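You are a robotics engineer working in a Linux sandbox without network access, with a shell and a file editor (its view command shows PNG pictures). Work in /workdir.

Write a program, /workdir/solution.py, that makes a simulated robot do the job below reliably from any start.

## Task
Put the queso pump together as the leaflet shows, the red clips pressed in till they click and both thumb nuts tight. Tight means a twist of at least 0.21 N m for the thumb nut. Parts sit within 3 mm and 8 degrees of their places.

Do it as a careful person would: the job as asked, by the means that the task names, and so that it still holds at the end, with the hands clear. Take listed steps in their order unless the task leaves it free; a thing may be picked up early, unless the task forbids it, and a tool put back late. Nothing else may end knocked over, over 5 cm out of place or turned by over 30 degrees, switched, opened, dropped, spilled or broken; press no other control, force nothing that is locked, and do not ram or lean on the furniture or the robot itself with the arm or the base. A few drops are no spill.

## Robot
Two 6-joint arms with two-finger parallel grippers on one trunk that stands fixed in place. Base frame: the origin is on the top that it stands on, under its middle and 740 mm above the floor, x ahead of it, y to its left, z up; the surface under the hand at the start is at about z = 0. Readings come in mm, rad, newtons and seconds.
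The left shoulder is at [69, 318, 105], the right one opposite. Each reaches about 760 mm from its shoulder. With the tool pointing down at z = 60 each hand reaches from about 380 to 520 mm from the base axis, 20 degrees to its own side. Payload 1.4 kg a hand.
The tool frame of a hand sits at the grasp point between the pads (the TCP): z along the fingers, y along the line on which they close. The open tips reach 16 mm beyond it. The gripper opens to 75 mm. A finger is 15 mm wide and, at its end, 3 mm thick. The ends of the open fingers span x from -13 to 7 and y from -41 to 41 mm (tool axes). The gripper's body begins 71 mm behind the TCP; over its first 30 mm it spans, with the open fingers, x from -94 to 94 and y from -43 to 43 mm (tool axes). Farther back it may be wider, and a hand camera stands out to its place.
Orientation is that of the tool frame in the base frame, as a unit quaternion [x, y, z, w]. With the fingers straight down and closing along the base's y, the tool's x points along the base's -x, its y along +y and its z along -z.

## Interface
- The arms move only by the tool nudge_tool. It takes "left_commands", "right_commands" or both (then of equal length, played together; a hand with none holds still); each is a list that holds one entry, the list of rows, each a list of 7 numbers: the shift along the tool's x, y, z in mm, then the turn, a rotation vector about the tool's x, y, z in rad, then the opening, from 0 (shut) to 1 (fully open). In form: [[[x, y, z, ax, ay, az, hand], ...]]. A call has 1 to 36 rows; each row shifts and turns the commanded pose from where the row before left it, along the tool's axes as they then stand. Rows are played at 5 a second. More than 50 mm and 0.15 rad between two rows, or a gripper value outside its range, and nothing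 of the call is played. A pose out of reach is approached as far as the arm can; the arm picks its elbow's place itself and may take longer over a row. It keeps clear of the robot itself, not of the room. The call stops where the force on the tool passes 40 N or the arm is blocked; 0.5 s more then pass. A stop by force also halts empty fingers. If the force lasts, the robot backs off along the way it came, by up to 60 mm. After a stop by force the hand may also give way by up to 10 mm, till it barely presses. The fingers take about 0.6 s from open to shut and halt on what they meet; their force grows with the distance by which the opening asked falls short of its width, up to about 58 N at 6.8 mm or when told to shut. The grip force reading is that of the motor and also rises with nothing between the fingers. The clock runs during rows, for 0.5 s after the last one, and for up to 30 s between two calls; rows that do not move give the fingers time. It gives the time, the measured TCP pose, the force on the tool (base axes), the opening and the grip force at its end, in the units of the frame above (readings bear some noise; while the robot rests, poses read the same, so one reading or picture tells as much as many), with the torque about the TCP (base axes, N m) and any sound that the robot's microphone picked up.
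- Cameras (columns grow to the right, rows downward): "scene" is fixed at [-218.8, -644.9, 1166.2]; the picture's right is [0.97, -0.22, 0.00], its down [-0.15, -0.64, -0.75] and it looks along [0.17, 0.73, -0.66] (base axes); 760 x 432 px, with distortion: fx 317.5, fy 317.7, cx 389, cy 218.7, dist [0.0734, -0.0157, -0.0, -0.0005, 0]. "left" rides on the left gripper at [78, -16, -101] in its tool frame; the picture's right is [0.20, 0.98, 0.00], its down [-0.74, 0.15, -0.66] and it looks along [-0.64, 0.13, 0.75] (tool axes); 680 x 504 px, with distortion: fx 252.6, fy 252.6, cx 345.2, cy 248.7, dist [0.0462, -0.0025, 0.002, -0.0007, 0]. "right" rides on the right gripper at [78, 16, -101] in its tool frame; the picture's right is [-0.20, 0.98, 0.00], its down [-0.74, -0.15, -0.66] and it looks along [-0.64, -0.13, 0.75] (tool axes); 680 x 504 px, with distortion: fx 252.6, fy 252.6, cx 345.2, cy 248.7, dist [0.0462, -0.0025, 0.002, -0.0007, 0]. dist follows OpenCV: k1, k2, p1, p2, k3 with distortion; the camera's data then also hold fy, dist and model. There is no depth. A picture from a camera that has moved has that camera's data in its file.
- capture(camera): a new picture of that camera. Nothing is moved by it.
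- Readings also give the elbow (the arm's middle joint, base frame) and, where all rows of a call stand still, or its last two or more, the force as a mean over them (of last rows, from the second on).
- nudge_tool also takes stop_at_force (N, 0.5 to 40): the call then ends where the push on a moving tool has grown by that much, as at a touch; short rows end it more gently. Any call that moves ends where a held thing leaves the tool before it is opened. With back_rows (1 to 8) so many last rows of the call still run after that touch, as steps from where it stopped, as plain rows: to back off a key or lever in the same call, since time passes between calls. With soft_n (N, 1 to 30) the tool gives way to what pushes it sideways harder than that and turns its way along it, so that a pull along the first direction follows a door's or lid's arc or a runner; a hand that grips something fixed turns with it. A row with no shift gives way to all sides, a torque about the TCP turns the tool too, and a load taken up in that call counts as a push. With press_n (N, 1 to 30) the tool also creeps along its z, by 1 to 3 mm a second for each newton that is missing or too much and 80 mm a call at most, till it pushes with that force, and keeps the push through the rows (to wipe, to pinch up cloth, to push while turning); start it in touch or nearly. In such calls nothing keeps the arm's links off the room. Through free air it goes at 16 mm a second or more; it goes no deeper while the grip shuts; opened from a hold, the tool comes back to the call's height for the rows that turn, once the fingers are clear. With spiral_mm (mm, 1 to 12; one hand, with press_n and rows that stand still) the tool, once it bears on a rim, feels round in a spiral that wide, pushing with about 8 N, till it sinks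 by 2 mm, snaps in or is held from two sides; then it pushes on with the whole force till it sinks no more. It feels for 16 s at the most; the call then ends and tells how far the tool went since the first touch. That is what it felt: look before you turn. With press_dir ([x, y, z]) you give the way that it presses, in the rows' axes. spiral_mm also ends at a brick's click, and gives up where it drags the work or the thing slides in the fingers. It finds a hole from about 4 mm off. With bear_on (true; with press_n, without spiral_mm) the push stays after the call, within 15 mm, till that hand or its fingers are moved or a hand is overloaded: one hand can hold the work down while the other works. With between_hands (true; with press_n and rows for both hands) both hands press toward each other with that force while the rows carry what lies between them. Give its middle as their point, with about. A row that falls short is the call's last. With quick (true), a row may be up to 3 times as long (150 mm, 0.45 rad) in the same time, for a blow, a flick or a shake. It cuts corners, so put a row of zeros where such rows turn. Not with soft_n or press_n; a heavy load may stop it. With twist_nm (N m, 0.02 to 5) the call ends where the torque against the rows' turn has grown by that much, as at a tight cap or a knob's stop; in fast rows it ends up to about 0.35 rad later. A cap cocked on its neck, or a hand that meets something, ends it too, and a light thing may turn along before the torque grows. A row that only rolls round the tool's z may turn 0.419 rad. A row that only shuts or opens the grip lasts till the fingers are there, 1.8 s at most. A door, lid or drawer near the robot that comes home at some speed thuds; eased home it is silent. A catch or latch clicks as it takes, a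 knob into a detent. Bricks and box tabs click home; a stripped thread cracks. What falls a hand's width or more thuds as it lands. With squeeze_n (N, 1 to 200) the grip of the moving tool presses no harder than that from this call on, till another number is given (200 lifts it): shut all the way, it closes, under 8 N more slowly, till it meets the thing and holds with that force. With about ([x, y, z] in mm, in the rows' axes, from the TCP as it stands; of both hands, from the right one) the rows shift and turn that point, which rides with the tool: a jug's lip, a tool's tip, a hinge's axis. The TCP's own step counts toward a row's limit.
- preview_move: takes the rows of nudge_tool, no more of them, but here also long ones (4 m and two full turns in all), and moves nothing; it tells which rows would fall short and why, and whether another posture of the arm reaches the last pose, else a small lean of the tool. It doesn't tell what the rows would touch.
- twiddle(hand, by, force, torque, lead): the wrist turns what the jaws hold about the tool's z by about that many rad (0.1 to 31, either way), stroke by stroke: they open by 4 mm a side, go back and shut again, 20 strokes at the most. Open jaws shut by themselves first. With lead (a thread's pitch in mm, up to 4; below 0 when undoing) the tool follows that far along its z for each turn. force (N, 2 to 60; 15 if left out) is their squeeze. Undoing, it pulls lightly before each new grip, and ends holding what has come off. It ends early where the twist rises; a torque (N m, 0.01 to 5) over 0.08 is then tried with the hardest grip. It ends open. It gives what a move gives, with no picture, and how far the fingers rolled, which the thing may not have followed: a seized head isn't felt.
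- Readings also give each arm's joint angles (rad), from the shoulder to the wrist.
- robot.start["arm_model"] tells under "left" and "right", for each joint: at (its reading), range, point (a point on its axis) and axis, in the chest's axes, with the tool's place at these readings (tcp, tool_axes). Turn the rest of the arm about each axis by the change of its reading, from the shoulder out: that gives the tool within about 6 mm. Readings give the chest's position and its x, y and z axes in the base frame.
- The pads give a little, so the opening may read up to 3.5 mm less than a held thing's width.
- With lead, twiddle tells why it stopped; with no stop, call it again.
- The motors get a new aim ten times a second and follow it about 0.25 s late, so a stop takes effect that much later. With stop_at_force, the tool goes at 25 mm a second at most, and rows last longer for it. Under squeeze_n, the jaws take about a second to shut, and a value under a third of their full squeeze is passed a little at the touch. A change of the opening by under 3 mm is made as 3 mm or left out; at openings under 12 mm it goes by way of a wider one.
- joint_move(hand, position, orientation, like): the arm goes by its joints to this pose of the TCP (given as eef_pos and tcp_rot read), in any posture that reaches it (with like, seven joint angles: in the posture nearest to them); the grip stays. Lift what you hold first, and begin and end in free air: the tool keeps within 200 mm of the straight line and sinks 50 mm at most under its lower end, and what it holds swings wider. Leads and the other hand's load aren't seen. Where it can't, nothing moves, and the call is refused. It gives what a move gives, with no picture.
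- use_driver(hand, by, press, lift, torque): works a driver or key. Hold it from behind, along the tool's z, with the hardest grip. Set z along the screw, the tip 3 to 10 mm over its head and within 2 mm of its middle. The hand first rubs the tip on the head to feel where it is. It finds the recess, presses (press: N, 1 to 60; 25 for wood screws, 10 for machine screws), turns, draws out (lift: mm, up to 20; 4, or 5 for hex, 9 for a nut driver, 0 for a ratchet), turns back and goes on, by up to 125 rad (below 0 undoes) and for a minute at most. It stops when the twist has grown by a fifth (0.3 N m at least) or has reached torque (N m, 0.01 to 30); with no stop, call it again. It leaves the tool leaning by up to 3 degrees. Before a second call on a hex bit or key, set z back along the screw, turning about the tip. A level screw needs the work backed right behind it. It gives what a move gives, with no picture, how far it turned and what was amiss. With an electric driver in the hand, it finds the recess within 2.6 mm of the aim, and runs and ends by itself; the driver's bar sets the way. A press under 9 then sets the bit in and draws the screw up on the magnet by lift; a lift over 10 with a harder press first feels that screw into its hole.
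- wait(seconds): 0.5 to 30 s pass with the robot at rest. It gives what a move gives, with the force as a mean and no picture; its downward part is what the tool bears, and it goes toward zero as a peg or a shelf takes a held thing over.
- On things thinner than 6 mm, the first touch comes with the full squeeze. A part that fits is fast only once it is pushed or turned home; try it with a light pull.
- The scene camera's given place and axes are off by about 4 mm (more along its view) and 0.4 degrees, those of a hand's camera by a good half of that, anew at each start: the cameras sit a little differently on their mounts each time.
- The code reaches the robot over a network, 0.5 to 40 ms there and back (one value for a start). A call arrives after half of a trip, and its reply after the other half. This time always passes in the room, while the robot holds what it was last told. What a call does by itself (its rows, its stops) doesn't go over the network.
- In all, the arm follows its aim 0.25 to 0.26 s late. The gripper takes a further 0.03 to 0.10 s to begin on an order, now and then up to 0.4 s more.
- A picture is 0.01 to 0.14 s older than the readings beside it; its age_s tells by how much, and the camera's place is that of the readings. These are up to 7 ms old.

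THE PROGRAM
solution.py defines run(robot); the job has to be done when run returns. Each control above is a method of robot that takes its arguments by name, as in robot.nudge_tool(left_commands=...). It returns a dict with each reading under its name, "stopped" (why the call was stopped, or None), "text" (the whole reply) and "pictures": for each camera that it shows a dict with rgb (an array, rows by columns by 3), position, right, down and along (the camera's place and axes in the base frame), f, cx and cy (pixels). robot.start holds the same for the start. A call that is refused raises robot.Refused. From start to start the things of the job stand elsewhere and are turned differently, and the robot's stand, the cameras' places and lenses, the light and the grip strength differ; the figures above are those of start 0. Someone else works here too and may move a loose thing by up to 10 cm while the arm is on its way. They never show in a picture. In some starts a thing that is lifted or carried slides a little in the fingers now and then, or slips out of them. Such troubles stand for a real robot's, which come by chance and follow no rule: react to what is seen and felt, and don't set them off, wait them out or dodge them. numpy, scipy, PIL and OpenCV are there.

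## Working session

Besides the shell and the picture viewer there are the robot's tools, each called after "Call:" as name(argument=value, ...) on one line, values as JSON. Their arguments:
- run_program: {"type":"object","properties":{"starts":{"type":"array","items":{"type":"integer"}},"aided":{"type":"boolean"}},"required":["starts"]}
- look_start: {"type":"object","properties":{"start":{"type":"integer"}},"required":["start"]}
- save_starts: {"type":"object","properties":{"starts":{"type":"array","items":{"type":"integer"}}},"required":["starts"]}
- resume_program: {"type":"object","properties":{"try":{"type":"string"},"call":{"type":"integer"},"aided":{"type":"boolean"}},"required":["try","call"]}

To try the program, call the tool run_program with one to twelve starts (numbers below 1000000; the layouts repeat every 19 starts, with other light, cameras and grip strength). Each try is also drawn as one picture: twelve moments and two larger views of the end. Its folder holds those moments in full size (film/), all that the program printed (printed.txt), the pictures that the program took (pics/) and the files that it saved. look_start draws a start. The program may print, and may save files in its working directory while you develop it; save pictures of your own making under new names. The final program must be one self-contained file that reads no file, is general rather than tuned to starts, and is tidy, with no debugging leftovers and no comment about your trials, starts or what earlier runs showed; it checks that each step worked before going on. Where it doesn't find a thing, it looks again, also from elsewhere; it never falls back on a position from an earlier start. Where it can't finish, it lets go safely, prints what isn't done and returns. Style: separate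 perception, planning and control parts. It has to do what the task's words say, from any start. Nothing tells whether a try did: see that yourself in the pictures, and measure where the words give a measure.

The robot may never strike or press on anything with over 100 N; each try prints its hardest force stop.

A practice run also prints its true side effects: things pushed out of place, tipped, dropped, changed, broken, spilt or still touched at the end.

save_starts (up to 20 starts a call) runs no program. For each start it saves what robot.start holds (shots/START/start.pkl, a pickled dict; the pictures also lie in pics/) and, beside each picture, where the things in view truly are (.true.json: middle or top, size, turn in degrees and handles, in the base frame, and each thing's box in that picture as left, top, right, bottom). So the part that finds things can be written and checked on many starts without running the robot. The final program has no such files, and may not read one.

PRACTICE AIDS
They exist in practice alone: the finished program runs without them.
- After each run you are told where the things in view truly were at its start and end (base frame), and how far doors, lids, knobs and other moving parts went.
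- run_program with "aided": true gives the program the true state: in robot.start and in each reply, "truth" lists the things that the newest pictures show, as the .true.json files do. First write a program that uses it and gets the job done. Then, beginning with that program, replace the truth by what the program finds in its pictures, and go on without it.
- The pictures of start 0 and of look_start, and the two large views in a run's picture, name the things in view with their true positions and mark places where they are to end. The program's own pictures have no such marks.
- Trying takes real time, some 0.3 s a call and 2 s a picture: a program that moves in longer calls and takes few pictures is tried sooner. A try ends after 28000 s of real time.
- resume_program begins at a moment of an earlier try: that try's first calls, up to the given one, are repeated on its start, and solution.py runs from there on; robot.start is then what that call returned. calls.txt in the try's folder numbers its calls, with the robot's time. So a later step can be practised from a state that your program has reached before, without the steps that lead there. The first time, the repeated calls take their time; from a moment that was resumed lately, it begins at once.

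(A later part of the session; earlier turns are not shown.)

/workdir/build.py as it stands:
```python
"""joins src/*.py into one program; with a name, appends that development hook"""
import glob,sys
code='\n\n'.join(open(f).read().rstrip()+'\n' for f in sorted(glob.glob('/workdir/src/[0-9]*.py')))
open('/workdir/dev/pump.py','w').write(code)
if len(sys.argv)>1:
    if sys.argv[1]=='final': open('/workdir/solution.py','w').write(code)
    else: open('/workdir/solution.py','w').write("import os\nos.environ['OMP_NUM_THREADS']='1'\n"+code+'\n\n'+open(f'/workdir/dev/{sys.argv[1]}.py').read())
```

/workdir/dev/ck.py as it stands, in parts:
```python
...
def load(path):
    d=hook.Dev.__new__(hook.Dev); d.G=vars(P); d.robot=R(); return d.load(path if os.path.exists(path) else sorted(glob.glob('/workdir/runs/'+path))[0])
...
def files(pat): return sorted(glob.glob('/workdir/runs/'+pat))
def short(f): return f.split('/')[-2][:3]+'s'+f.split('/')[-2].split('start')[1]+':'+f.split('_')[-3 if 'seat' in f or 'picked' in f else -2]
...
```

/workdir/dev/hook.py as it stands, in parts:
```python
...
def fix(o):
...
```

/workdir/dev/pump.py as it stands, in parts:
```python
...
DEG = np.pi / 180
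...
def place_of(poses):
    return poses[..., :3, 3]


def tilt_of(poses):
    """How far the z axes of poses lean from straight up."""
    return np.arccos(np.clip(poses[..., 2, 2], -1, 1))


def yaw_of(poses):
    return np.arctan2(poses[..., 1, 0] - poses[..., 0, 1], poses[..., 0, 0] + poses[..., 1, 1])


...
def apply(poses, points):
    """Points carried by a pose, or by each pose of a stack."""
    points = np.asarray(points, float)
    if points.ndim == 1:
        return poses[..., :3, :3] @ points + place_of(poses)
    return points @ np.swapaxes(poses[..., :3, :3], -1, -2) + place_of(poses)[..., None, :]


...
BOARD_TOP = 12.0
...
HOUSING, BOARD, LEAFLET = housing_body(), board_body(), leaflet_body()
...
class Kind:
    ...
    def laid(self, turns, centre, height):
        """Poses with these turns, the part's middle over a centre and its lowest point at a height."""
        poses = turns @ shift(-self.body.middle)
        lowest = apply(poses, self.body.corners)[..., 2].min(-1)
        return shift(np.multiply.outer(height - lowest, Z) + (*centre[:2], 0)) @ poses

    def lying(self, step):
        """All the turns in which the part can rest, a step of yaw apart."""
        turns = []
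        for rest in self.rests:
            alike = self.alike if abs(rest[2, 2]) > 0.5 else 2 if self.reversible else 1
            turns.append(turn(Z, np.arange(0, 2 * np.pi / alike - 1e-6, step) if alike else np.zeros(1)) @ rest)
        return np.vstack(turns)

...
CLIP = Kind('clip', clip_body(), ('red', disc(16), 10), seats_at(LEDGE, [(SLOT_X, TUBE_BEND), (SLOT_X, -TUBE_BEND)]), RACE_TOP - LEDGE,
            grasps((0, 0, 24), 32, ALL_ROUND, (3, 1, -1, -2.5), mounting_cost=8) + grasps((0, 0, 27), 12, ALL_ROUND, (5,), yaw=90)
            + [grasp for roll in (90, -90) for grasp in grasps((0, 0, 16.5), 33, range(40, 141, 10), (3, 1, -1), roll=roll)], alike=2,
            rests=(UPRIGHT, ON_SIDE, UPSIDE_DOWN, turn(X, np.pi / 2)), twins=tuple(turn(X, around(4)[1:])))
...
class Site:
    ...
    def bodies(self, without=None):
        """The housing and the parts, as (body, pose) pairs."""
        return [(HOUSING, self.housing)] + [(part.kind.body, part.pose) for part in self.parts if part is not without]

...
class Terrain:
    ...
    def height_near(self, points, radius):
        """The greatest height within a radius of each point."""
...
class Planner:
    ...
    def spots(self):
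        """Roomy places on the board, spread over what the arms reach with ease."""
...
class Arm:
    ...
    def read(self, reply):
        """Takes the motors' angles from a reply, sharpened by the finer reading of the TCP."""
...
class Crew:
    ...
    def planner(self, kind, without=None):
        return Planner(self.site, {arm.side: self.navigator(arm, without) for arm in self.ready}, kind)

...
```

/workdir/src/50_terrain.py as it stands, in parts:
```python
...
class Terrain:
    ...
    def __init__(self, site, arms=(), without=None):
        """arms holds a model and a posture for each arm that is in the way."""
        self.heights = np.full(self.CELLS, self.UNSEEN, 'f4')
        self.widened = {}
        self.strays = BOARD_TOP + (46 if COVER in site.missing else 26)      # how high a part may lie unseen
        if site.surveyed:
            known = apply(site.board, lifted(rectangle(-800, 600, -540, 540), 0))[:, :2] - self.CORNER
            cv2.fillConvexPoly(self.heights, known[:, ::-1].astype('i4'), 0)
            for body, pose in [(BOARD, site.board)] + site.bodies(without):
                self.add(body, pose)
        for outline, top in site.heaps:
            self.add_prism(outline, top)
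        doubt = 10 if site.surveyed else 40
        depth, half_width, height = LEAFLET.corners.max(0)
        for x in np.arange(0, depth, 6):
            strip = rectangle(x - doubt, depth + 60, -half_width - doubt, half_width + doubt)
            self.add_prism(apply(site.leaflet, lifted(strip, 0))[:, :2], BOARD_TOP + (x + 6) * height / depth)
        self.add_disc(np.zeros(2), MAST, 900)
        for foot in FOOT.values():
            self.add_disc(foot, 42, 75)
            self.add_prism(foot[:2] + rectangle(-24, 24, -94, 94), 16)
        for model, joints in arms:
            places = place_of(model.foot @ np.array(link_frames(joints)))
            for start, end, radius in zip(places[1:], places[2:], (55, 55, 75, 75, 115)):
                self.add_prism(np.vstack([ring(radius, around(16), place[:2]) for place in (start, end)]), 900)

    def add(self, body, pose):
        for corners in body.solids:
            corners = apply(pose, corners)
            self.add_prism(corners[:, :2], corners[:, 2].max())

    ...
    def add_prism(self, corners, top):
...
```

```bash
cd /workdir; cat src/70_control.py src/75_touch.py; cat dev/ck.py dev/hook.py dev/h_job.py
```

```text
# ----------------------------------------------------------------------------------------------
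# Control
# ----------------------------------------------------------------------------------------------

class Arm:
    """Drives one arm along true joint angles, making up for its errors and its friction."""

    LAG = np.array([4.0, 8.5, 8.0, 9.5, 9.0, 7.5]) * 1e-3      # behind the command, from friction
    DRAG = np.array([0, 0, 0, 0.09, 0.09, 0.09])               # s that the wrist trails the rest
    ROW_TIME, MOST_ROWS = 0.2, 36

    def __init__(self, robot, side):
        self.robot, self.side = robot, side
        start = robot.start
        tool = shift(start[side + '_eef_pos'])
        tool[:3, :3] = Rotation.from_quat(start[side + '_tcp_rot']).as_matrix()
        picture = Picture(start['pictures'][side])
        self.model = ArmModel(side, start['arm_model'][side]['range'], inverse(tool) @ picture.pose, picture)
        self.opening, self.sounds = FULL_OPENING, ''
        self.calls = 0               # since the command was last given outright
        self.calibrations = 0        # that have been tried
        self.read(start)
        self.trust_reading()

    def read(self, reply):
        """Takes the motors' angles from a reply, sharpened by the finer reading of the TCP."""
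        angles = np.array(reply[self.side + '_joint angles'])[READ_JOINTS]
        angles = (angles - UPRIGHT_READING) * MIRROR[self.side]
        miss = reply[self.side + '_eef_pos'] - FOOT[self.side] - place_of(link_frames(angles)[6])
        rates = jacobian(angles)[3:]
        self.motors = angles + np.linalg.solve(rates.T @ rates + 170 ** 2 * np.eye(6), rates.T @ miss)
        self.width = reply[self.side + '_gripper_width']
        self.force = np.array(reply[self.side + '_wrist_force'])
        self.torque = np.array(reply[self.side + '_torque'])
        self.sounds += str(reply.get('heard', ''))
        self.reply = reply

    def trust_reading(self):
        """Takes the arm to be commanded to where it is."""
        self.command = self.motors.copy()
        self.aim, self.aimed_heading = self.joints, np.zeros(6)

    def trust_command(self):
        """Works out anew what the command aims at, after the model has changed."""
        motors = self.command - self.LAG * self.aimed_heading
        self.aim = motors + self.model.slip(motors, self.aimed_heading)

    @property
    def heading(self):
        return np.clip((self.command - self.motors) / self.LAG, -1, 1)

    @property
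    def joints(self):
        return self.motors + self.model.slip(self.motors, self.heading)

    @property
    def tool(self):
        return self.model.tool(self.joints)

    def picture(self):
        shot = self.robot.capture(camera=self.side)['pictures'][self.side]
        return Picture(shot, self.model, self.motors, self.heading, self.width)

    def send(self, rows, **options):
        self.calls += 1
        try:
            self.read(self.robot.nudge_tool(**{self.side + '_commands': [rows]}, **options))
        except self.robot.Refused as refusal:
            return f'refused: {refusal}'
        return self.reply['stopped'] or ('fell short' if 'out of reach' in self.reply['text'] else None)

    def rows_to(self, commands):
        """The rows that take the commanded pose through these postures."""
        tools = link_frames(np.vstack([self.command, commands]))[6]
        rows = []
        for step in inverse(tools[:-1]) @ tools[1:]:
            count = int(max(norm(place_of(step)) / 49, norm(turn_of(step)) / 0.148)) + 1
            part = turn_of(step) / count
            for index in range(count):
                by = apply(turn(part, -index), place_of(step) / count)
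                rows.append([*map(float, by), *map(float, part), self.opening / FULL_OPENING])
        return rows

    def commands_for(self, postures):
        """Motor commands that bring the true angles through postures, one in each row's time."""
        steps = np.diff(np.vstack([self.aim, postures]), axis=0)
        headings = []
        for step in steps:
            self.aimed_heading = np.clip(self.aimed_heading + step / 0.003, -1, 1)
            headings.append(self.aimed_heading)
        self.aim, headings = postures[-1], np.array(headings)
        commands = postures - self.model.slip(postures - self.model.errors[:6], headings) + self.LAG * headings
        return commands + self.DRAG * np.vstack([steps[1:], np.zeros(6)]) / self.ROW_TIME

    def play(self, postures, rest=0):
        """Goes through postures, one to a row, then rests for some rows."""
        trail = np.vstack([self.aim, postures])
        commands = self.commands_for(trail[1:])
        commands = np.vstack([commands] + [commands[-1]] * rest)
        rows = self.rows_to(np.clip(commands, self.model.low + 0.004, self.model.high - 0.004))
        self.command = np.clip(commands[-1], self.model.low + 0.004, self.model.high - 0.004)
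        for first in range(0, len(rows), self.MOST_ROWS):
            trouble = self.send(rows[first:first + self.MOST_ROWS])
            if trouble and 'left the tool' in trouble:
                self.trust_reading()
                raise Slipped('it has slipped in the fingers')
            if trouble:
                self.back_off(trail, trouble)
                raise Setback(f'the {self.side} arm was stopped: {trouble}')

    def follow(self, path, speed=1.0, rest=0):
        """Goes along a path, easing in and out; speed is a share of the greatest."""
        path = between(np.vstack([self.aim, path]), 0.03)
        if len(path) > 1:
            tools = link_frames(path)[6]
            steps = inverse(tools[:-1]) @ tools[1:]
            rows = np.max([norm(place_of(steps), axis=1) / 42, norm(turn_of(steps), axis=1) / 0.125,
                           np.abs(np.diff(path, axis=0)).max(1) / 0.17], axis=0) / speed
            lengths = np.r_[0, np.cumsum(rows)]
            count = np.arange(1, int(lengths[-1]) + 4)
            paces = np.minimum(np.minimum(count, count[::-1]) / 3, 1)
            path = along(path, lengths, np.cumsum(paces) / paces.sum() * lengths[-1])
        self.play(path, rest=rest)

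    def back_off(self, trail, trouble):
        """After a stop the command is unknown: sets it anew, and goes back a little along a trail."""
        if trouble != 'fell short':
            rise = link_frames(self.motors)[6][2, :3] * 6
            self.send([[*map(float, rise), 0, 0, 0, self.opening / FULL_OPENING]] * 3)
        self.anchor()
        reached = np.abs(trail - self.joints).max(1).argmin()
        if trouble == 'fell short' and reached:
            commands = self.commands_for(trail[reached - 1::-1][:5])
            self.send(self.rows_to(commands)[:self.MOST_ROWS])
            self.anchor()

    def command_outright(self, command):
        tool = shift(FOOT[self.side]) @ link_frames(command)[6]
        with suppress(self.robot.Refused):
            self.read(self.robot.joint_move(
                hand=self.side, position=place_of(tool).tolist(),
                orientation=Rotation.from_matrix(tool[:3, :3]).as_quat().tolist(),
                like=[float(angle) for angle in self.reply[self.side + '_joint angles']]))
        self.calls = 0

    def anchor(self):
        """Commands the arm to where it is read to be."""
        here = self.motors
        self.command_outright(here)
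        self.trust_reading()
        self.command = here

    def refresh(self):
        """Gives the same command anew now and then, as rows only add to it and let it drift."""
        if self.calls > 12:
            self.command_outright(self.command)

    def grip(self, opening, squeeze=None):
        """Opens the fingers to a width or, with a squeeze in N, shuts them on what lies between."""
        self.opening = float(np.clip(opening, 0, FULL_OPENING))
        for _ in range(2):
            if not self.send(self.rows_to([self.command] * 2), **({'squeeze_n': squeeze} if squeeze else {})):
                break
            self.anchor()

    def release(self, opening):
        """Opens the fingers, and eases them again if they wedge between things."""
        self.grip(max(opening, self.width + 6))
        if self.width < self.opening - 2:
            self.grip(self.width - 3)
# ----------------------------------------------------------------------------------------------
# Control: the last millimetres
# ----------------------------------------------------------------------------------------------

def line_of(arm, tool, direction, heights):
    """The postures that have the tool at some heights above a pose."""
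    postures = arm.model.solve(shift(np.outer(heights, direction)) @ tool)
    if (arm.model.room(postures) <= 0).any():
        raise Setback(f'a pose is out of the {arm.side} arm\'s reach')
    return postures


def land(arm, tool, height):
    """Comes down on a pose from a height, again if it is missed; gives the miss that is left."""
    trim = np.zeros(6)
    for start in (height, 12, 12):
        postures = line_of(arm, tool, way_up(tool), np.linspace(start, 0, 5))
        arm.follow(postures[:1] + trim, 0.3)
        arm.follow(postures + trim, 0.11, rest=1)
        miss = apply(arm.tool, FINGERTIP) - apply(tool, FINGERTIP)
        if norm(miss[:2]) < 2.2 and abs(miss[2]) < 1.2:
            break
        trim += np.clip(postures[-1] - arm.joints, -0.012, 0.012)
    return miss


class RunUp:
    """Comes down on a pose the same way each time, so that friction leaves the same miss.

    Every joint is given a way of its own to go, also those that the descent hardly needs.
    """

    LEAST = np.array([0.014, 0.012, 0.012, 0.025, 0.03, 0.03])
    SPEED = 0.06

    def __init__(self, arm, tool, direction):
        self.arm, self.direction, self.trim = arm, direction, np.zeros(6)
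        at, below = line_of(arm, tool, direction, (0, -6))
        self.offset = np.copysign(np.maximum(np.abs(at - below) * 14 / 6, self.LEAST), at - below)

    def start(self, tool):
        posture = line_of(self.arm, tool, self.direction, [0])[0] + self.trim + self.offset
        return np.clip(posture, self.arm.model.low + self.arm.model.errors[:6], self.arm.model.high + self.arm.model.errors[:6])

    def to(self, tool, beyond=0.0):
        """Stops at the pose, and learns from the miss, or goes on through it."""
        postures = line_of(self.arm, tool, self.direction, np.linspace(0, -beyond, 4))
        self.arm.follow([self.start(tool)], 0.25)
        self.arm.follow(postures + self.trim, self.SPEED, rest=2)
        if not beyond:
            self.trim += postures[0] - self.arm.joints

    def down(self, tool, depth, speed=0.12):
        """Goes on from where it is to a depth below the pose."""
        reached = (place_of(tool) - place_of(self.arm.model.tool(self.arm.aim - self.trim))) @ self.direction
        self.arm.follow(line_of(self.arm, tool, self.direction, -np.linspace(reached, depth, 6)) + self.trim, speed, rest=1)

    def insert(self, tool, gap, way):
        """Goes down from a pose, over a gap and on into a fit; tells how far it has got into that."""
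        def sunk():
            return (place_of(tool) - place_of(self.arm.tool)) @ self.direction - gap

        for depth in [depth for depth in (8, 15, 25, 35, 45) if depth < way - 1 or depth == 8] + [way + 2]:
            if depth == 8:
                self.to(tool, gap + depth)
            else:
                self.down(tool, gap + depth)
            for radius in (3, 5, 7):
                if sunk() < min(depth - 3, way - 2.5):
                    self.wiggle(radius)
            if sunk() < depth - 6.5:
                break
        return sunk()

    def wiggle(self, radius):
        """Circles once round the present aim, so that a part which bears on a rim can slip in."""
        centre = self.arm.aim
        angles = np.linspace(0, 3 * np.pi, 19)[1:]
        circle = lifted(ring(1, angles), 0) * radius * np.minimum(1, np.minimum(angles, angles[-1] - angles) / 1.5)[:, None]
        self.arm.play(centre + circle @ np.linalg.inv(jacobian(centre))[:, 3:].T, rest=1)


def strain_for(arm, force, point):
    """How much farther the joints must be commanded for the hand to push with a force at a point."""
    lever = point - place_of(arm.tool)
    return jacobian(arm.joints).T @ np.r_[np.cross(lever, force), force] / 1000 / STIFFNESS


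def press(arm, direction, point, most):
    """Pushes ever harder at a point till a click is heard, and eases off; tells whether it was."""
    rest, start = arm.aim, place_of(arm.tool)
    for force in np.arange(6, most + 1, 4):
        if has_clicked(arm) or (place_of(arm.tool) - start) @ direction > 9:
            break
        arm.follow([rest + strain_for(arm, force * direction, point)], 0.1, rest=1)
    arm.follow([rest], 0.2)
    return has_clicked(arm)


def has_clicked(arm):
    return 'snap' in arm.sounds or 'click' in arm.sounds


class Screwing:
    """Turns a nut stroke by stroke.  While it runs, the fingers slip before its thread can strip."""

    RUNNING_SQUEEZE = 28.0
    MET, TIGHT = 0.19, 0.48           # twists in N m as they read, with the wrist's friction

    def __init__(self, arm, tools, opening, axis):
        self.arm, self.opening, self.axis = arm, opening, axis
        self.postures = arm.model.solve(tools)
        self.sunk = arm.model.solve(shift(np.outer(np.linspace(0, -2, len(tools)), axis[:3, 2])) @ tools)
        self.span = np.abs(turn_of(tools[1:] @ inverse(tools[:-1])) @ axis[:3, 2]).sum()

    @property
    def twist(self):
        """With which the hand turns the nut clockwise."""
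        lever = (place_of(self.arm.tool) - place_of(self.axis)) / 1000
        return (self.arm.torque + np.cross(lever, self.arm.force)) @ self.axis[:3, 2]

    def take(self, squeeze):
        self.arm.grip(0, squeeze)
        if not 24 < self.arm.width < 33:
            raise Setback(f'the fingers shut to {self.arm.width:.0f} mm beside the nut')

    def go_back(self):
        self.arm.grip(self.opening)
        reached = norm(self.postures - self.arm.aim, axis=1).argmin()
        self.arm.follow(self.postures[reached::-1], 1.15)
        self.arm.refresh()

    def stroke(self):
        """Turns the nut through the whole span; tells whether it has come to bear on something."""
        self.take(self.RUNNING_SQUEEZE)
        try:
            self.arm.follow(self.sunk, 1.15)
            met = self.twist > self.MET
        except Slipped:
            met = True
        self.go_back()
        return met

    def screw(self, turns):
        """Goes on for so many turns at most; tells whether the nut got tight."""
        return any(self.stroke() and self.tighten() for _ in range(int(turns * 2 * np.pi / self.span) + 1))

    def tighten(self):
        """Goes on in short steps with the hardest grip; tells whether the twist got high enough."""
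        self.take(200)
        lengths, twists = np.linspace(0, self.span, len(self.postures)), [0]
        for angle in np.arange(0.03, min(self.span, 0.8), 0.03):
            self.arm.play(along(self.postures, lengths, [angle]), rest=1)
            twists.append(self.twist)
            if min(twists[-2:]) > self.TIGHT - 0.12 and twists[-1] > self.TIGHT:
                break
        self.go_back()
        return max(twists) > self.TIGHT
import sys; sys.path.insert(0,'/workdir/dev')
import pump as P; from pump import *; import pickle,glob,time,hook,os
from mont import mont,up,gam,flip
from data import draw
np.set_printoptions(precision=2,suppress=True,linewidth=190)
class R:
    n=0
    class Refused(Exception): pass
    def preview_move(s,**k): return {'text':''}
def load(path):
    d=hook.Dev.__new__(hook.Dev); d.G=vars(P); d.robot=R(); return d.load(path if os.path.exists(path) else sorted(glob.glob('/workdir/runs/'+path))[0])
from hook import fix
P.ArmModel.handicap=0.0
def files(pat): return sorted(glob.glob('/workdir/runs/'+pat))
def short(f): return f.split('/')[-2][:3]+'s'+f.split('/')[-2].split('start')[1]+':'+f.split('_')[-3 if 'seat' in f or 'picked' in f else -2]
def st(a,b,p): d=step_between(a,b,p); return f'{d[3:].round(1)} {(d[:3]/DEG).round(1)}'
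"""development: logging, overlays and checkpoints around the program whose globals are G"""
import sys,os,pickle,time,traceback,io,json
import numpy as np,cv2
from rec import Rec
from mont import gam,up,flip
np.set_printoptions(precision=2,suppress=True,linewidth=200)
class Dev:
    def __init__(s,G,robot,record=False):
        s.G=G; s.robot=Rec(robot,record); s.out=sys.stdout; s.log=open('log.txt','w',buffering=1); s.n=0; s.t0=time.time(); s.notes=[]; s.job=None
        os.makedirs('ov',exist_ok=True)
        def pr(*a):
            m=' '.join(map(str,a)); s.notes.append(f'[{s.robot.n}] '+m); s.say('!!',m)
            e=sys.exc_info()[1]
            if e is not None and not isinstance(e,(G['Setback'],G['Lost'])): s.say(traceback.format_exc()); s.notes.append('TRACEBACK')
        G['print']=pr
        s.patch()
    def say(s,*a): print(f'[{s.robot.n} {s.robot.time:.0f}s]',*a,file=s.log)
    def overlay(s,tag,pic,items,margin=25):
        im=gam(np.ascontiguousarray(pic.rgb[:,:,::-1]),.7); U=[pic.edges_of(b,T)[1] for b,T in items]; A=np.vstack(U[:1]+[np.zeros((0,2))])
        if not len(A): A=np.array([[0,0],pic.size])
        c=(A.min(0)+A.max(0))/2; h=(A.max(0)-A.min(0)).max()/2+margin; lo=np.maximum(c-h,0).astype(int); hi=(c+h).astype(int); im=im[lo[1]:hi[1],lo[0]:hi[0]]
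        f=400/max(im.shape[:2]); im=up(im,f)
        for u,col in zip(U,((0,255,0),(255,0,255),(0,255,255),(255,255,0))):
            for a,b in (u-lo+.5)*f-.5: cv2.circle(im,(int(a*16),int(b*16)),11,col,-1,cv2.LINE_AA,4)
        im=flip(im); s.n+=1; cv2.putText(im,f'{s.n} {tag}',(4,14),0,.5,(0,255,255)); cv2.imwrite(f'ov/{s.n:03d}.jpg',im); return f'ov{s.n}'
    def wrap(s,name,after,owner=None):
        fn=getattr(s.G[owner],name) if owner else s.G[name]
        def w(*a,**k):
            r=fn(*a,**k)
            try: after(r,*a,**k)
            except Exception: s.say('hook error',traceback.format_exc())
            return r
        setattr(s.G[owner],name,w) if owner else s.G.__setitem__(name,w)
    def patch(s):
        G=s.G; g=type('g',(),G); DEG=G['DEG']
        def st(a,b,p): 
            d=G['step_between'](a,b,p); return f'{d[3:].round(1)} {(d[:3]/DEG).round(1)}deg'
        s.st=st
        s.wrap('fit_edges',lambda r,*a,**k: s.__dict__.setdefault('fits',[]).append(r) or s.fits.__delitem__(slice(0,-12)))
        sup=lambda n=1:' '.join(f'{f.support:.2f}/{f.length:.0f}' for f in s.fits[-n:])
        s.sup=sup
        exec(open('/workdir/dev/watch.py').read(),dict(G,G=G,s=s,st=st,sup=sup))
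    # checkpoints
    def named(s):
        G=s.G; d={k:v for k,v in G.items() if isinstance(v,(G['Kind'],G['Body']))}
        d.update({k+'.body':v.body for k,v in list(d.items()) if isinstance(v,G['Kind'])}); d['robot']=s.robot
        d.update({'class '+k:v for k,v in G.items() if isinstance(v,type) and v.__module__==G['Kind'].__module__}); return d
    def save(s,obj,tag):
        ids={id(v):k for k,v in s.named().items()}
        class Pk(pickle.Pickler):
            def persistent_id(p,o): return ids.get(id(o))
            def reducer_override(p,o):
                if type(o).__name__=='Job' and tag!='survey': return (_new,(type(o),),dict({k:v for k,v in o.__dict__.items() if not callable(v)},pictures=[]))
                if type(o).__name__ in CL and not isinstance(o,type): return (_new,(type(o),),o.__dict__)
                return NotImplemented
        CL={k[6:] for k in s.named() if k.startswith('class ')}
        with open(f'ck_{s.robot.n:04d}_{tag}.pkl','wb') as f: Pk(f).dump(obj)
    def load(s,path):
        names=s.named()
        class Un(pickle.Unpickler):
            def persistent_load(p,k): return names[k]
        s.robot.n=int(os.path.basename(path).split('_')[1])
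        o=Un(open(path,'rb')).load()
        return fix(o) if hasattr(o,'crew') else o
    def guard(s,fn):
        try: fn()
        except Exception: s.notes.append(' '.join(traceback.format_exc().split('\n')[-5:])[-300:]); s.say(traceback.format_exc())
        print(f'sim {s.robot.time:.0f}s real {time.time()-s.t0:.0f}s cpu {time.process_time():.0f}s calls {s.robot.n}; '+' | '.join(s.notes)[:700],file=s.out)
def _new(c): return c.__new__(c)
def fix(o):
    site=o.site if hasattr(o,'site') else o
    site.__dict__.setdefault('missing',{})
    for p in site.parts:
        if 'home' not in p.__dict__: p.home=p.seat is not None and (p.kind.name!='nut' or p.__dict__.get('tight',False))
    if hasattr(o,'crew'):
        for a in o.crew.arms.values(): a.__dict__.setdefault('calls',0); a.__dict__.setdefault('calibrations',int(a in o.crew.ready)); a.model.__dict__.setdefault('handicap',0.0)
        o.handling.__dict__.setdefault('failed_picks',0)
    return o
import sys; sys.path.insert(0,'/workdir/dev')
import hook
real_run=run
def run(robot):
    dev=hook.Dev(globals(),robot); dev.guard(lambda: real_run(dev.robot))
```

```bash
cd /workdir; ls runs/031_start225/*.pkl | head -60; cat > dev/t_x.py <<'E'
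from ck import *
job=fix(load(files('031_start225/ck_0401_clip*')[0])); crew=job.crew; site=job.site
print('board',place_of(site.board), 'housing', place_of(site.housing), yaw_of(site.housing)/DEG, 'working',crew.working and crew.working.side,[a.side for a in crew.ready])
for p in site.parts: print(p.kind.name,p.seat,p.middle)
pl=crew.planner(CLIP)
print(pl.spots(), len(pl.stops))
T=pl.terrain
im=np.clip(T.heights/150*255,0,255).astype('u1')[200:1000,400:1500]
im=cv2.cvtColor(im,cv2.COLOR_GRAY2BGR)
for s in pl.spots(): cv2.circle(im,(int(s[1]+950-400),int(s[0]+250-200)),6,(0,0,255),2)
cv2.imwrite('/workdir/v.png',im[::-1,::-1])
E
python3 build.py; cd dev; OMP_NUM_THREADS=1 python3 t_x.py
```

```text
runs/031_start225/ck_0067_survey.pkl
runs/031_start225/ck_0077_picked_bush.pkl
runs/031_start225/ck_0119_bush.pkl
runs/031_start225/ck_0119_seat_bush.pkl
runs/031_start225/ck_0126_picked_rotor.pkl
runs/031_start225/ck_0144_rotor.pkl
runs/031_start225/ck_0144_seat_rotor.pkl
runs/031_start225/ck_0151_picked_roller.pkl
runs/031_start225/ck_0175_roller.pkl
runs/031_start225/ck_0175_seat_roller.pkl
runs/031_start225/ck_0184_picked_roller.pkl
runs/031_start225/ck_0211_roller.pkl
runs/031_start225/ck_0211_seat_roller.pkl
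runs/031_start225/ck_0219_picked_roller.pkl
runs/031_start225/ck_0243_roller.pkl
runs/031_start225/ck_0243_seat_roller.pkl
runs/031_start225/ck_0247_insp_roller.pkl
runs/031_start225/ck_0248_short.pkl
runs/031_start225/ck_0280_picked_roller.pkl
runs/031_start225/ck_0300_roller.pkl
runs/031_start225/ck_0300_seat_roller.pkl
runs/031_start225/ck_0307_picked_retainer.pkl
runs/031_start225/ck_0331_retainer.pkl
runs/031_start225/ck_0331_seat_retainer.pkl
runs/031_start225/ck_0340_picked_tube.pkl
runs/031_start225/ck_0358_seat_tube.pkl
runs/031_start225/ck_0358_tube.pkl
runs/031_start225/ck_0362_insp_clip.pkl
runs/031_start225/ck_0371_picked_clip.pkl
runs/031_start225/ck_0401_clip.pkl
runs/031_start225/ck_0401_seat_clip.pkl
runs/031_start225/ck_0405_insp_clip.pkl
runs/031_start225/ck_0409_insp_clip.pkl
runs/031_start225/ck_0413_insp_clip.pkl
runs/031_start225/ck_0417_insp_clip.pkl
runs/031_start225/ck_0421_insp_clip.pkl
runs/031_start225/ck_0426_insp_clip.pkl
runs/031_start225/ck_0430_insp_clip.pkl
runs/031_start225/ck_0434_insp_clip.pkl
runs/031_start225/ck_0438_insp_clip.pkl
runs/031_start225/ck_0442_insp_clip.pkl
runs/031_start225/ck_0446_insp_clip.pkl
runs/031_start225/ck_0450_insp_clip.pkl
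runs/031_start225/ck_0455_insp_clip.pkl
runs/031_start225/ck_0459_insp_clip.pkl
runs/031_start225/ck_0463_insp_clip.pkl
runs/031_start225/ck_0467_insp_clip.pkl
runs/031_start225/ck_0471_insp_clip.pkl
board [452.36  49.59   0.09] housing [227.47  80.99  11.24] 91.67512653929256 working right ['left', 'right']
cover None [ 424.2  -165.78   37.15]
clip None [373.28  54.67  17.08]
nut None [162.79 -61.73  14.5 ]
nut None [ 356.56 -291.03   14.89]
bush 0 [225.83  80.75  55.72]
rotor 0 [226.14  81.74  75.74]
roller 0 [210.03  97.51  74.28]
roller 2 [240.58  66.97  75.21]
roller 1 [212.29  66.05  74.33]
roller 3 [239.93  97.12  75.16]
retainer 0 [224.89  81.37  95.2 ]
tube 0 [226.58  45.54  76.34]
clip 1 [267.7    5.24  87.17]
[array([312.36, 259.59]), array([ 252.36, -140.41]), array([392.36, 249.59]), array([ 252.36, -210.41]), array([352.36, 329.59]), array([302.36, -90.41]), array([232.36, 259.59]), array([412.36, 179.59])] 0
```

View /workdir/v.png

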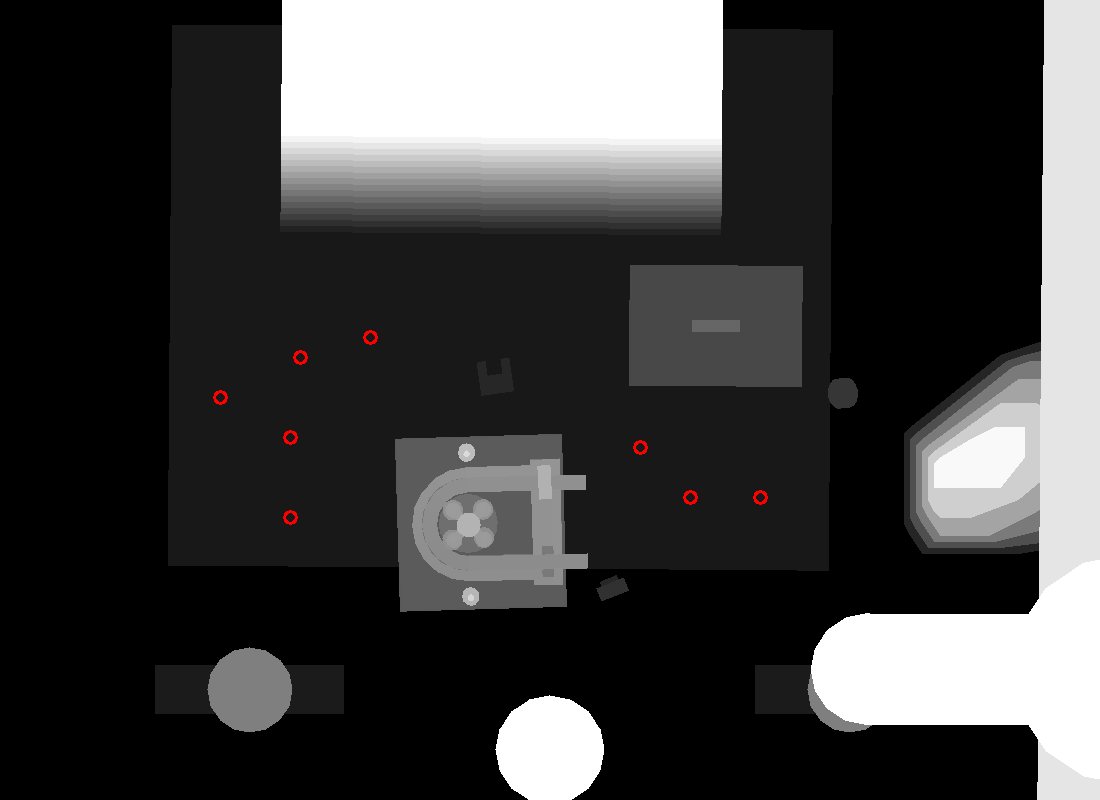

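```bash
cd /workdir; cat > dev/t_x.py <<'E'
from ck import *
job=fix(load(files('031_start225/ck_0401_clip*')[0])); crew=job.crew; site=job.site
print(site.board, BOARD_TOP)
pl=crew.planner(CLIP)
T=pl.terrain
sp=np.array(pl.spots()); print(T.height_near(sp,8))
turns=CLIP.lying(30*DEG); print(len(turns))
poses=CLIP.laid(turns,sp[0],BOARD_TOP); print(apply(poses,CLIP.skin)[...,2].min(1)[:5])
for f in files('031_start2*/ck_*survey*'):
    s=fix(load(f)).site; print(short(f), apply(s.board,BOARD.corners)[:,2].max().round(2), tilt_of(s.board)/DEG, place_of(s.board))
E
cd dev; OMP_NUM_THREADS=1 python3 t_x.py; grep -n "board" ../src/4[0-8]*.py ../src/82*.py | grep -v "^../src/44"
```

```text
[[  1.     0.01  -0.   452.36]
 [ -0.01   1.     0.    49.59]
 [  0.    -0.     1.     0.09]
 [  0.     0.     0.     1.  ]] 12.0
[14.18 14.18 14.18 14.18 14.18 14.18 14.18 14.18]
36
[12. 12. 12. 12. 12.]
031s213:0037 12.39 0.1304649813562621 [435.52 350.06  -0.38]
031s214:0069 11.83 0.03991711044959129 [426.04 -50.79  -0.37]
031s216:0065 13.61 0.2536075089973409 [452.3  -46.75  -0.18]
031s219:0039 12.08 0.06781130768845157 [425.63 358.24  -0.42]
031s220:0041 11.73 0.025696037858745704 [425.52 345.35  -0.46]
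031s221:0066 12.58 0.1495109880802618 [435.55 -56.99  -0.53]
031s222:0037 12.66 0.14778860995979637 [426.25 353.77  -0.28]
031s223:0037 12.07 0.06610023381206219 [431.35 357.26  -0.39]
031s225:0067 14.18 0.2840477648254378 [452.36  49.59   0.09]
031s227:0037 12.75 0.19809339161576286 [426.51 351.82  -0.43]
031s228:0050 13.17 0.23015322786420842 [442.96 351.43  -0.21]
031s230:0037 11.95 0.0574947072864236 [429.52 350.51  -0.35]
../src/42_housing.py:2:# Perception: the board and the housing, and the arms' calibration on them
../src/42_housing.py:16:def search_board(pictures):
../src/42_housing.py:17:    """The board's pose, from where brown gives way to other colours; None if nowhere."""
../src/42_housing.py:40:def search_housing(pictures, board, body=HOUSING):
../src/42_housing.py:41:    """Looks all over the board for the bright rim of the race; gives the best picture and fit."""
../src/42_housing.py:42:    grid = Grid(place_of(board)[:2] - (330, 380), place_of(board)[:2] + (110, 380), 3.0)
../src/42_housing.py:48:            colours, shown = grid.lay_out(picture, height + RACE_TOP, [(LEAFLET, board @ LEAFLET_ON_BOARD)])
../src/42_housing.py:126:    def use_board(self, pictures, screens):
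../src/42_housing.py:127:        """Adds the board's edges as each picture shows them."""
../src/46_parts.py:27:        self.floor = BOARD_TOP * np.clip(1 + site.inside_board(self.grid.places) / 18, 0, 1)
../src/46_parts.py:48:    centre = place_of(site.board)[:2]
../src/46_parts.py:165:        if best.support > 0.6 and abs(site.inside_board(middle)) > body.radius + 8:
../src/46_parts.py:173:    propped = abs(site.inside_board(middle)) < body.radius + 8
../src/82_finding.py:5:def find_board(robot, overview):
../src/82_finding.py:6:    """The board's rough pose, from the scene camera."""
../src/82_finding.py:7:    board = search_board([overview])
../src/82_finding.py:8:    if board is None:
../src/82_finding.py:9:        board = search_board([Picture(robot.capture(camera='scene')['pictures']['scene'])])
../src/82_finding.py:10:    if board is None:
../src/82_finding.py:11:        raise Setback('the board is not in view')
../src/82_finding.py:12:    return board
../src/82_finding.py:17:    site, pictures, middle = crew.site, [], crew.site.board[1, 3]
../src/82_finding.py:35:    """Takes pictures of the board and the housing with one arm, and fits that arm's errors."""
../src/82_finding.py:39:    pictures = crew.pictures_from(arm, fan_of_views(navigator, site.board))
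../src/82_finding.py:40:    picture, fit = search_housing(pictures, site.board)
../src/82_finding.py:41:    for spot in apply(site.board, [(-130, 0, 80), (-130, -170, 80), (-130, 170, 80)]):
../src/82_finding.py:44:            picture, fit = search_housing(pictures[-3:], site.board)
../src/82_finding.py:58:        site.board = search_board(pictures)
../src/82_finding.py:59:        if site.board is None:
../src/82_finding.py:60:            raise Setback('the board is not in view')
../src/82_finding.py:61:        site.board = fit_edges(BOARD, site.board, pictures, LEVEL, (8, 6, 4, 3, 2), site.furniture).pose
../src/82_finding.py:62:        overhangs = site.inside_board(apply(site.housing, HOUSING.corners)).min() < -20
../src/82_finding.py:64:    calibration.landmark(BOARD, site.board, LEVEL if first else FIXED)
../src/82_finding.py:66:        calibration.use_board(pictures, site.furniture)
../src/82_finding.py:67:    site.housing, site.board = calibration.poses[HOUSING], calibration.poses[BOARD]
../src/82_finding.py:74:    """Fits the errors of an arm that is needed at a place far from it, on the housing and the board as known."""
../src/82_finding.py:89:    calibration.landmark(BOARD, site.board, FIXED)
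../src/82_finding.py:94:        calibration.use_board(pictures, site.furniture)
../src/82_finding.py:108:        sightings.append(search_housing(pictures, site.board, body)[1])
```

```bash
cd /workdir; python3 - <<'E'
import re
p='src/50_terrain.py'; s=open(p).read()
s=s.replace("""            for body, pose in [(BOARD, site.board)] + site.bodies(without):
                self.add(body, pose)
""","""            self.add_prism(apply(site.board, BOARD.corners)[:, :2], BOARD_TOP)
            for body, pose in site.bodies(without):
                self.add(body, pose)
""")
open(p,'w').write(s)
E
python3 build.py; ls runs/031_start216/*.pkl | sed -n 10,40p | xargs -n1 basename | tr '\n' ' '; grep -v "outright\|  run " runs/031_start216/log.txt | awk -F'[][ ]' '$2>=250 && $2<=340' | cut -c1-220 | head -70; sed -n 1,134p src/25_parts.py
```

```text
ck_0158_seat_roller.pkl ck_0166_picked_roller.pkl ck_0194_roller.pkl ck_0194_seat_roller.pkl ck_0201_picked_roller.pkl ck_0227_roller.pkl ck_0227_seat_roller.pkl ck_0235_picked_roller.pkl ck_0248_picked_roller.pkl ck_0263_picked_roller.pkl ck_0276_picked_roller.pkl ck_0290_picked_roller.pkl ck_0304_picked_roller.pkl ck_0317_picked_roller.pkl ck_0331_picked_roller.pkl ck_0345_picked_roller.pkl ck_0358_picked_roller.pkl ck_0372_picked_roller.pkl ck_0386_picked_roller.pkl ck_0399_picked_roller.pkl ck_0413_picked_roller.pkl ck_0427_picked_roller.pkl ck_0440_picked_roller.pkl ck_0454_picked_roller.pkl ck_0468_picked_roller.pkl ck_0481_picked_roller.pkl ck_0495_picked_roller.pkl ck_0509_picked_roller.pkl ck_0522_picked_roller.pkl ck_0536_picked_roller.pkl ck_0550_picked_roller.pkl [252 476s]  follow_held 0.87/130 0.91/128 [ 0.  -0.1 -0.3] [-0.3 -0.2  0.4]deg w 18.2 ov49
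[255 482s] choose roller right cost 4.7 seat 0 w 19/33 at [231.  91.  35.] lean 10
[258 493s]  follow_part roller True 0.85/206 0.89/204 [228.   93.9  21.4] tilt 2 ov50
[258 493s] choose roller right cost 4.1 seat 0 w 19/33 at [226.  91.  34.] lean 12
[260 498s]  land miss [-0.1 -0.7  0.2]
[262 499s]  first_held 0.71/138 [-1.5 -0.1  1.2] [ 0.1 -0.3  0. ]deg w 17.5 ov51
[264 501s]  follow_held 0.69/137 0.75/133 [-0.1  0.   0.4] [ 0.2  0.1 -0. ]deg w 17.5 ov52
[264 501s] places 75 right cost 6.9 seat None w 19/33 at [ 278. -208.   36.] lean 10
[266 507s]  follow_held 0.79/137 0.82/136 [-0.2 -0.   0.2] [ 0.   0.3 -0. ]deg w 17.5 ov53
[269 512s] choose roller right cost 3.9 seat 0 w 19/33 at [ 279. -208.   35.] lean 10
[271 514s]  follow_part roller True 0.82/204 0.84/203 [ 279.1 -206.8   21.3] tilt 0 ov54
[271 514s] choose roller right cost 4.0 seat 0 w 19/33 at [ 276. -207.   34.] lean 10
[273 518s]  land miss [ 0.1 -1.2  0.4]
[275 519s]  first_held 0.78/144 [-1.3 -0.1  1. ] [ 0.4 -1.4 -0.1]deg w 17.5 ov55
[277 521s]  follow_held 0.80/139 0.80/138 [-0.1 -0.   0.2] [-0.  -0.2  0. ]deg w 17.5 ov56
[277 521s] places 75 right cost 6.9 seat None w 19/33 at [ 278. -208.   36.] lean 8
[280 525s]  follow_held 0.82/139 0.82/138 [-0.1  0.   0.1] [-0.  -0.1  0. ]deg w 17.5 ov57
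[283 530s] choose roller right cost 4.0 seat 0 w 19/33 at [ 279. -208.   35.] lean 10
[285 532s]  follow_part roller True 0.82/204 0.86/202 [ 279.4 -207.4   21.5] tilt 0 ov58
[285 532s] choose roller right cost 4.0 seat 0 w 19/33 at [ 277. -208.   35.] lean 10
[287 536s]  land miss [-0.6 -0.8  0.2]
[289 537s]  first_held 0.79/135 [-3.1  0.2 -0.7] [-0.1 -1.8 -0.1]deg w 17.5 ov59
[291 539s]  follow_held 0.65/135 0.74/129 [-1.4 -0.5  1.9] [ 0.3 -0.1 -0. ]deg w 17.5 ov60
[291 539s] places 75 right cost 6.9 seat None w 19/33 at [ 275. -208.   36.] lean 8
[293 542s]  follow_held 0.80/129 0.80/130 [ 0.1 -0.  -0.2] [-0.1 -0.2  0. ]deg w 17.5 ov61
[296 547s] choose roller right cost 4.0 seat 0 w 19/33 at [ 279. -208.   35.] lean 10
[299 549s]  follow_part roller True 0.86/204 0.90/203 [ 278.  -205.2   20.9] tilt 0 ov62
[299 549s] choose roller right cost 4.0 seat 0 w 19/33 at [ 275. -206.   34.] lean 10
[301 553s]  land miss [-0.7 -1.2 -0.3]
[303 555s]  first_held 0.80/126 [-3.5 -0.3 -0.2] [-0.  -1.9 -0.1]deg w 17.5 ov63
[305 557s]  follow_held 0.77/128 0.79/128 [-0.1  0.1  0.2] [-0.1 -0.1  0. ]deg w 17.5 ov64
[305 557s] places 75 right cost 6.9 seat None w 19/33 at [ 277. -210.   35.] lean 8
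[307 560s]  follow_held 0.87/126 0.89/125 [-0.1 -0.1  0.2] [ 0.  -0.1 -0. ]deg w 17.5 ov65
[310 565s] choose roller right cost 4.0 seat 0 w 19/33 at [ 280. -208.   35.] lean 10
[312 567s]  follow_part roller True 0.84/204 0.89/203 [ 278.1 -207.5   21.2] tilt 0 ov66
[312 567s] choose roller right cost 4.0 seat 0 w 19/33 at [ 275. -209.   34.] lean 10
[314 571s]  land miss [-1.3  0.1 -1.2]
[316 573s]  first_held 0.73/129 [-3.  -0.2  0.3] [ 0.2 -1.8  0.1]deg w 17.5 ov67
[318 574s]  follow_held 0.75/129 0.76/128 [-0.1 -0.   0.1] [ 0.  -0.2 -0. ]deg w 17.5 ov68
[318 574s] places 75 right cost 6.9 seat None w 19/33 at [ 277. -208.   35.] lean 8
[321 579s]  follow_held 0.78/128 0.80/125 [-0.1 -0.   0.2] [ 0.  -0.1 -0. ]deg w 17.5 ov69
[324 584s] choose roller right cost 4.0 seat 0 w 19/33 at [ 279. -208.   35.] lean 10
[326 586s]  follow_part roller True 0.84/203 0.89/202 [ 278.1 -207.5   21.2] tilt 0 ov70
[326 586s] choose roller right cost 4.0 seat 0 w 19/33 at [ 275. -208.   34.] lean 10
[328 590s]  land miss [-0.4 -0.5  0.2]
[330 591s]  first_held 0.72/127 [-3.  -0.3 -0.5] [ 0.1 -1.5 -0.2]deg w 17.5 ov71
[332 593s]  follow_held 0.72/126 0.73/126 [-0.1  0.   0.3] [ 0.1 -0.1 -0. ]deg w 17.5 ov72
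[332 593s] places 75 right cost 6.9 seat None w 19/33 at [ 277. -208.   35.] lean 8
[334 596s]  follow_held 0.78/126 0.79/126 [-0.1  0.   0.1] [ 0.1 -0.1 -0. ]deg w 17.5 ov73
[337 601s] choose roller right cost 4.0 seat 0 w 19/33 at [ 279. -208.   35.] lean 10
[340 603s]  follow_part roller True 0.84/204 0.89/202 [ 279.  -206.1   21.3] tilt 0 ov74
[340 603s] choose roller right cost 4.0 seat 0 w 19/33 at [ 276. -207.   34.] lean 10
# ----------------------------------------------------------------------------------------------
# The pump's parts: how each can lie, where it is held and where it goes
# ----------------------------------------------------------------------------------------------

DOWN = turn(Y, np.pi)


@dataclass(eq=False)
class Grasp:
    """A pose of the tool in a part's frame, the width held, and how unwelcome the grasp is."""
    pose: np.ndarray
    width: float
    cost: float = 0.0
    mounting_cost: float = 0.0       # on top of that, for putting the part in with it


def grasps(spot, width, leans, beyond, yaw=0.0, roll=0.0, cost=0.0, mounting_cost=0.0):
    """Grasps whose fingers close on a spot along y, turned by yaw and roll, and lean about that line.

    The fingertips reach past the spot by one of the lengths in beyond, the first being best.
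    """
    return [Grasp(shift(spot) @ turn(Z, yaw * DEG) @ turn(X, roll * DEG) @ turn(Y, lean * DEG) @ DOWN @ shift(reach * Z - FINGERTIP),
                  width, cost + 0.3 * rank, mounting_cost)
            for lean in leans for rank, reach in enumerate(beyond)]


@dataclass(eq=False)
class Kind:
    """A kind of part.  Its frame lies at the middle of its underside as it is put in."""
    name: str
    body: Body
    mark: tuple                      # a colour, the outlines that have it from above, their height
    seats: np.ndarray                # its poses in the housing's frame
    entry: float                     # how far above its seat it first meets what guides it
    grasps: list
    alike: int = 1                   # in how many turns about its z it is the same; 0: in all
    reversible: bool = False         # whether it may go in either way up
    rests: tuple = (np.eye(4),)      # the ways in which it can lie on a level top
    twins: tuple = ()                # turns about its middle after which it looks much the same
    squeeze: float = 30.0
    plain: float = 0.55              # the share of its edges that must show for it to count as seen

    @cached_property
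    def symmetries(self):
        turns = turn(Z, around(self.alike or 24))
        over = shift(self.body.middle) @ turn(Y, np.pi) @ shift(-self.body.middle)
        return np.vstack([turns, over @ turns]) if self.reversible else turns

    @cached_property
    def skin(self):
        return self.body.skin(6.0)

    @property
    def large(self):
        return self.body.radius > 60

    def laid(self, turns, centre, height):
        """Poses with these turns, the part's middle over a centre and its lowest point at a height."""
        poses = turns @ shift(-self.body.middle)
        lowest = apply(poses, self.body.corners)[..., 2].min(-1)
        return shift(np.multiply.outer(height - lowest, Z) + (*centre[:2], 0)) @ poses

    def lying(self, step):
        """All the turns in which the part can rest, a step of yaw apart."""
        turns = []
        for rest in self.rests:
            alike = self.alike if abs(rest[2, 2]) > 0.5 else 2 if self.reversible else 1
            turns.append(turn(Z, np.arange(0, 2 * np.pi / alike - 1e-6, step) if alike else np.zeros(1)) @ rest)
        return np.vstack(turns)

    def tumbled(self, step):
        """Turns that cover every way in which the part may lean, about a step apart."""
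        steepest = np.pi / 2 if self.reversible else np.pi if len(self.rests) > 1 else np.pi / 3
        spins = turn(Z, np.arange(0, 2 * np.pi / self.alike - 1e-6, step) if self.alike else np.zeros(1))
        return np.vstack([turn(Z, way) @ turn(Y, lean) @ spins for lean in np.arange(step, steepest + 0.1, step)
                          for way in around(round(2 * np.pi * np.sin(lean) / step))])

    def rests_flat(self, pose):
        return any(abs(pose[2, :3] @ rest[2, :3]) > 0.999 if self.alike else abs(abs(pose[2, 2]) - abs(rest[2, 2])) < 1e-3 + 0.03 * (abs(rest[2, 2]) < 0.5)
                   for rest in self.rests)

    def lowest(self, pose):
        """The middle of the end that points down."""
        return 2 * self.body.middle * Z * (pose[2, 2] < 0)

    def nearest_alike(self, pose, other):
        """Of the poses that are the same as one for this part, that which is turned most like another."""
        poses = pose @ self.symmetries
        pose = poses[np.sum(poses[:, :3, :3] * other[:3, :3], axis=(1, 2)).argmax()]
        return pose if self.alike else pose @ turn(Z, yaw_of(inverse(pose) @ other))

    def tidied(self, pose):
        """The same pose, with a round part spun so that its y is level."""
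        if self.alike or abs(pose[2, 2]) > 0.9995:
            return pose
        return pose @ turn(Z, np.arctan2(-pose[2, 1], -pose[2, 0]))


def seats_at(height, places=((0, 0),)):
    return shift(lifted(places, height))


def disc(radius):
    return [ring(radius, around(16))]


UPRIGHT, ON_SIDE, UPSIDE_DOWN = np.eye(4), turn(Y, np.pi / 2), turn(Y, np.pi)
SLIGHT, STEEP, ALL_ROUND = range(-40, 41, 10), range(-50, 51, 10), range(-180, 180, 10)

BUSH = Kind('bush', ring_body(17.75, 8.3, 9), ('golden', disc(17), 9), seats_at(FLOOR), SHAFT_TOP - FLOOR,
            grasps((0, 0, 4.5), 35, SLIGHT, (2.5, 1, -0.5, -2)), alike=0, reversible=True)
ROTOR = Kind('rotor', rotor_body(), ('black', disc(29), 6), seats_at(49), SHAFT_TOP - 49,
             grasps((0, 0, 22), 48.4, SLIGHT, (6, 2), yaw=45), alike=4, squeeze=40.0)
ROLLER = Kind('roller', ring_body(9.6, 3.25, 20), ('white', disc(10), 17), seats_at(54, PINS), 29,
              grasps((0, 0, 12), 19.2, range(-140, 141, 10), (4.5, 2.5)) + grasps((0, 0, 15), 19.2, STEEP, (2, 0), cost=1.5),
              alike=0, reversible=True, rests=(UPRIGHT, ON_SIDE))
RETAINER = Kind('retainer', retainer_body(), ('blue', disc(20), 8), seats_at(74), SHAFT_TOP - 74,
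                [grasp for yaw in range(0, 90, 15) for grasp in grasps((0, 0, 15), 23, SLIGHT, (4,), yaw)], alike=4)
TUBE = Kind('tube', tube_body(), ('golden', [solid[:, :2] for solid in tube_body().solids], 7), seats_at(LEDGE), RACE_TOP - LEDGE,
            [grasp for y in (TUBE_BEND, -TUBE_BEND) for yaw in (0, 180) for x in (-108, -111, -60, -15)
             for grasp in grasps((x, y, 7), 14, SLIGHT, (4.5, 2.5), yaw)], squeeze=40.0)
CLIP = Kind('clip', clip_body(), ('red', disc(16), 10), seats_at(LEDGE, [(SLOT_X, TUBE_BEND), (SLOT_X, -TUBE_BEND)]), RACE_TOP - LEDGE,
            grasps((0, 0, 24), 32, ALL_ROUND, (3, 1, -1, -2.5), mounting_cost=8) + grasps((0, 0, 27), 12, ALL_ROUND, (5,), yaw=90)
            + [grasp for roll in (90, -90) for grasp in grasps((0, 0, 16.5), 33, range(40, 141, 10), (3, 1, -1), roll=roll)], alike=2,
            rests=(UPRIGHT, ON_SIDE, UPSIDE_DOWN, turn(X, np.pi / 2)), twins=tuple(turn(X, around(4)[1:])))
COVER = Kind('cover', cover_body(), ('black', [rectangle(-6, 6, -23, 23)], 38), seats_at(RACE_TOP), STUD_TOP - POST_TOP,
             [grasp for yaw, width in ((0, 46.8), (90, 10.8), (180, 46.8), (270, 10.8))
              for grasp in grasps((0, 0, 38), width, range(-30, 31, 10), (5,), yaw)], squeeze=45.0, plain=0.5)
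NUT = Kind('nut', nut_body(), ('black or golden', disc(15), 14), seats_at(POST_TOP + 4, [(0, POST_Y), (0, -POST_Y)]), STUD_TOP - POST_TOP - 4,
           grasps((0, 0, 11.5), 29.5, ALL_ROUND, (4.5, 2.5)) + grasps((0, 0, 13.5), 29.5, STEEP, (2, 0), cost=1.5),
           alike=0, rests=(UPRIGHT, ON_SIDE, UPSIDE_DOWN), twins=(UPSIDE_DOWN,))
THREAD, PITCH = 6.5, 1.0             # a nut slips over the rest of its stud
STEPS = (BUSH, ROTOR, ROLLER, RETAINER, TUBE, CLIP, COVER, NUT)
AFTER_TUBE = STEPS[STEPS.index(TUBE) + 1:]
```

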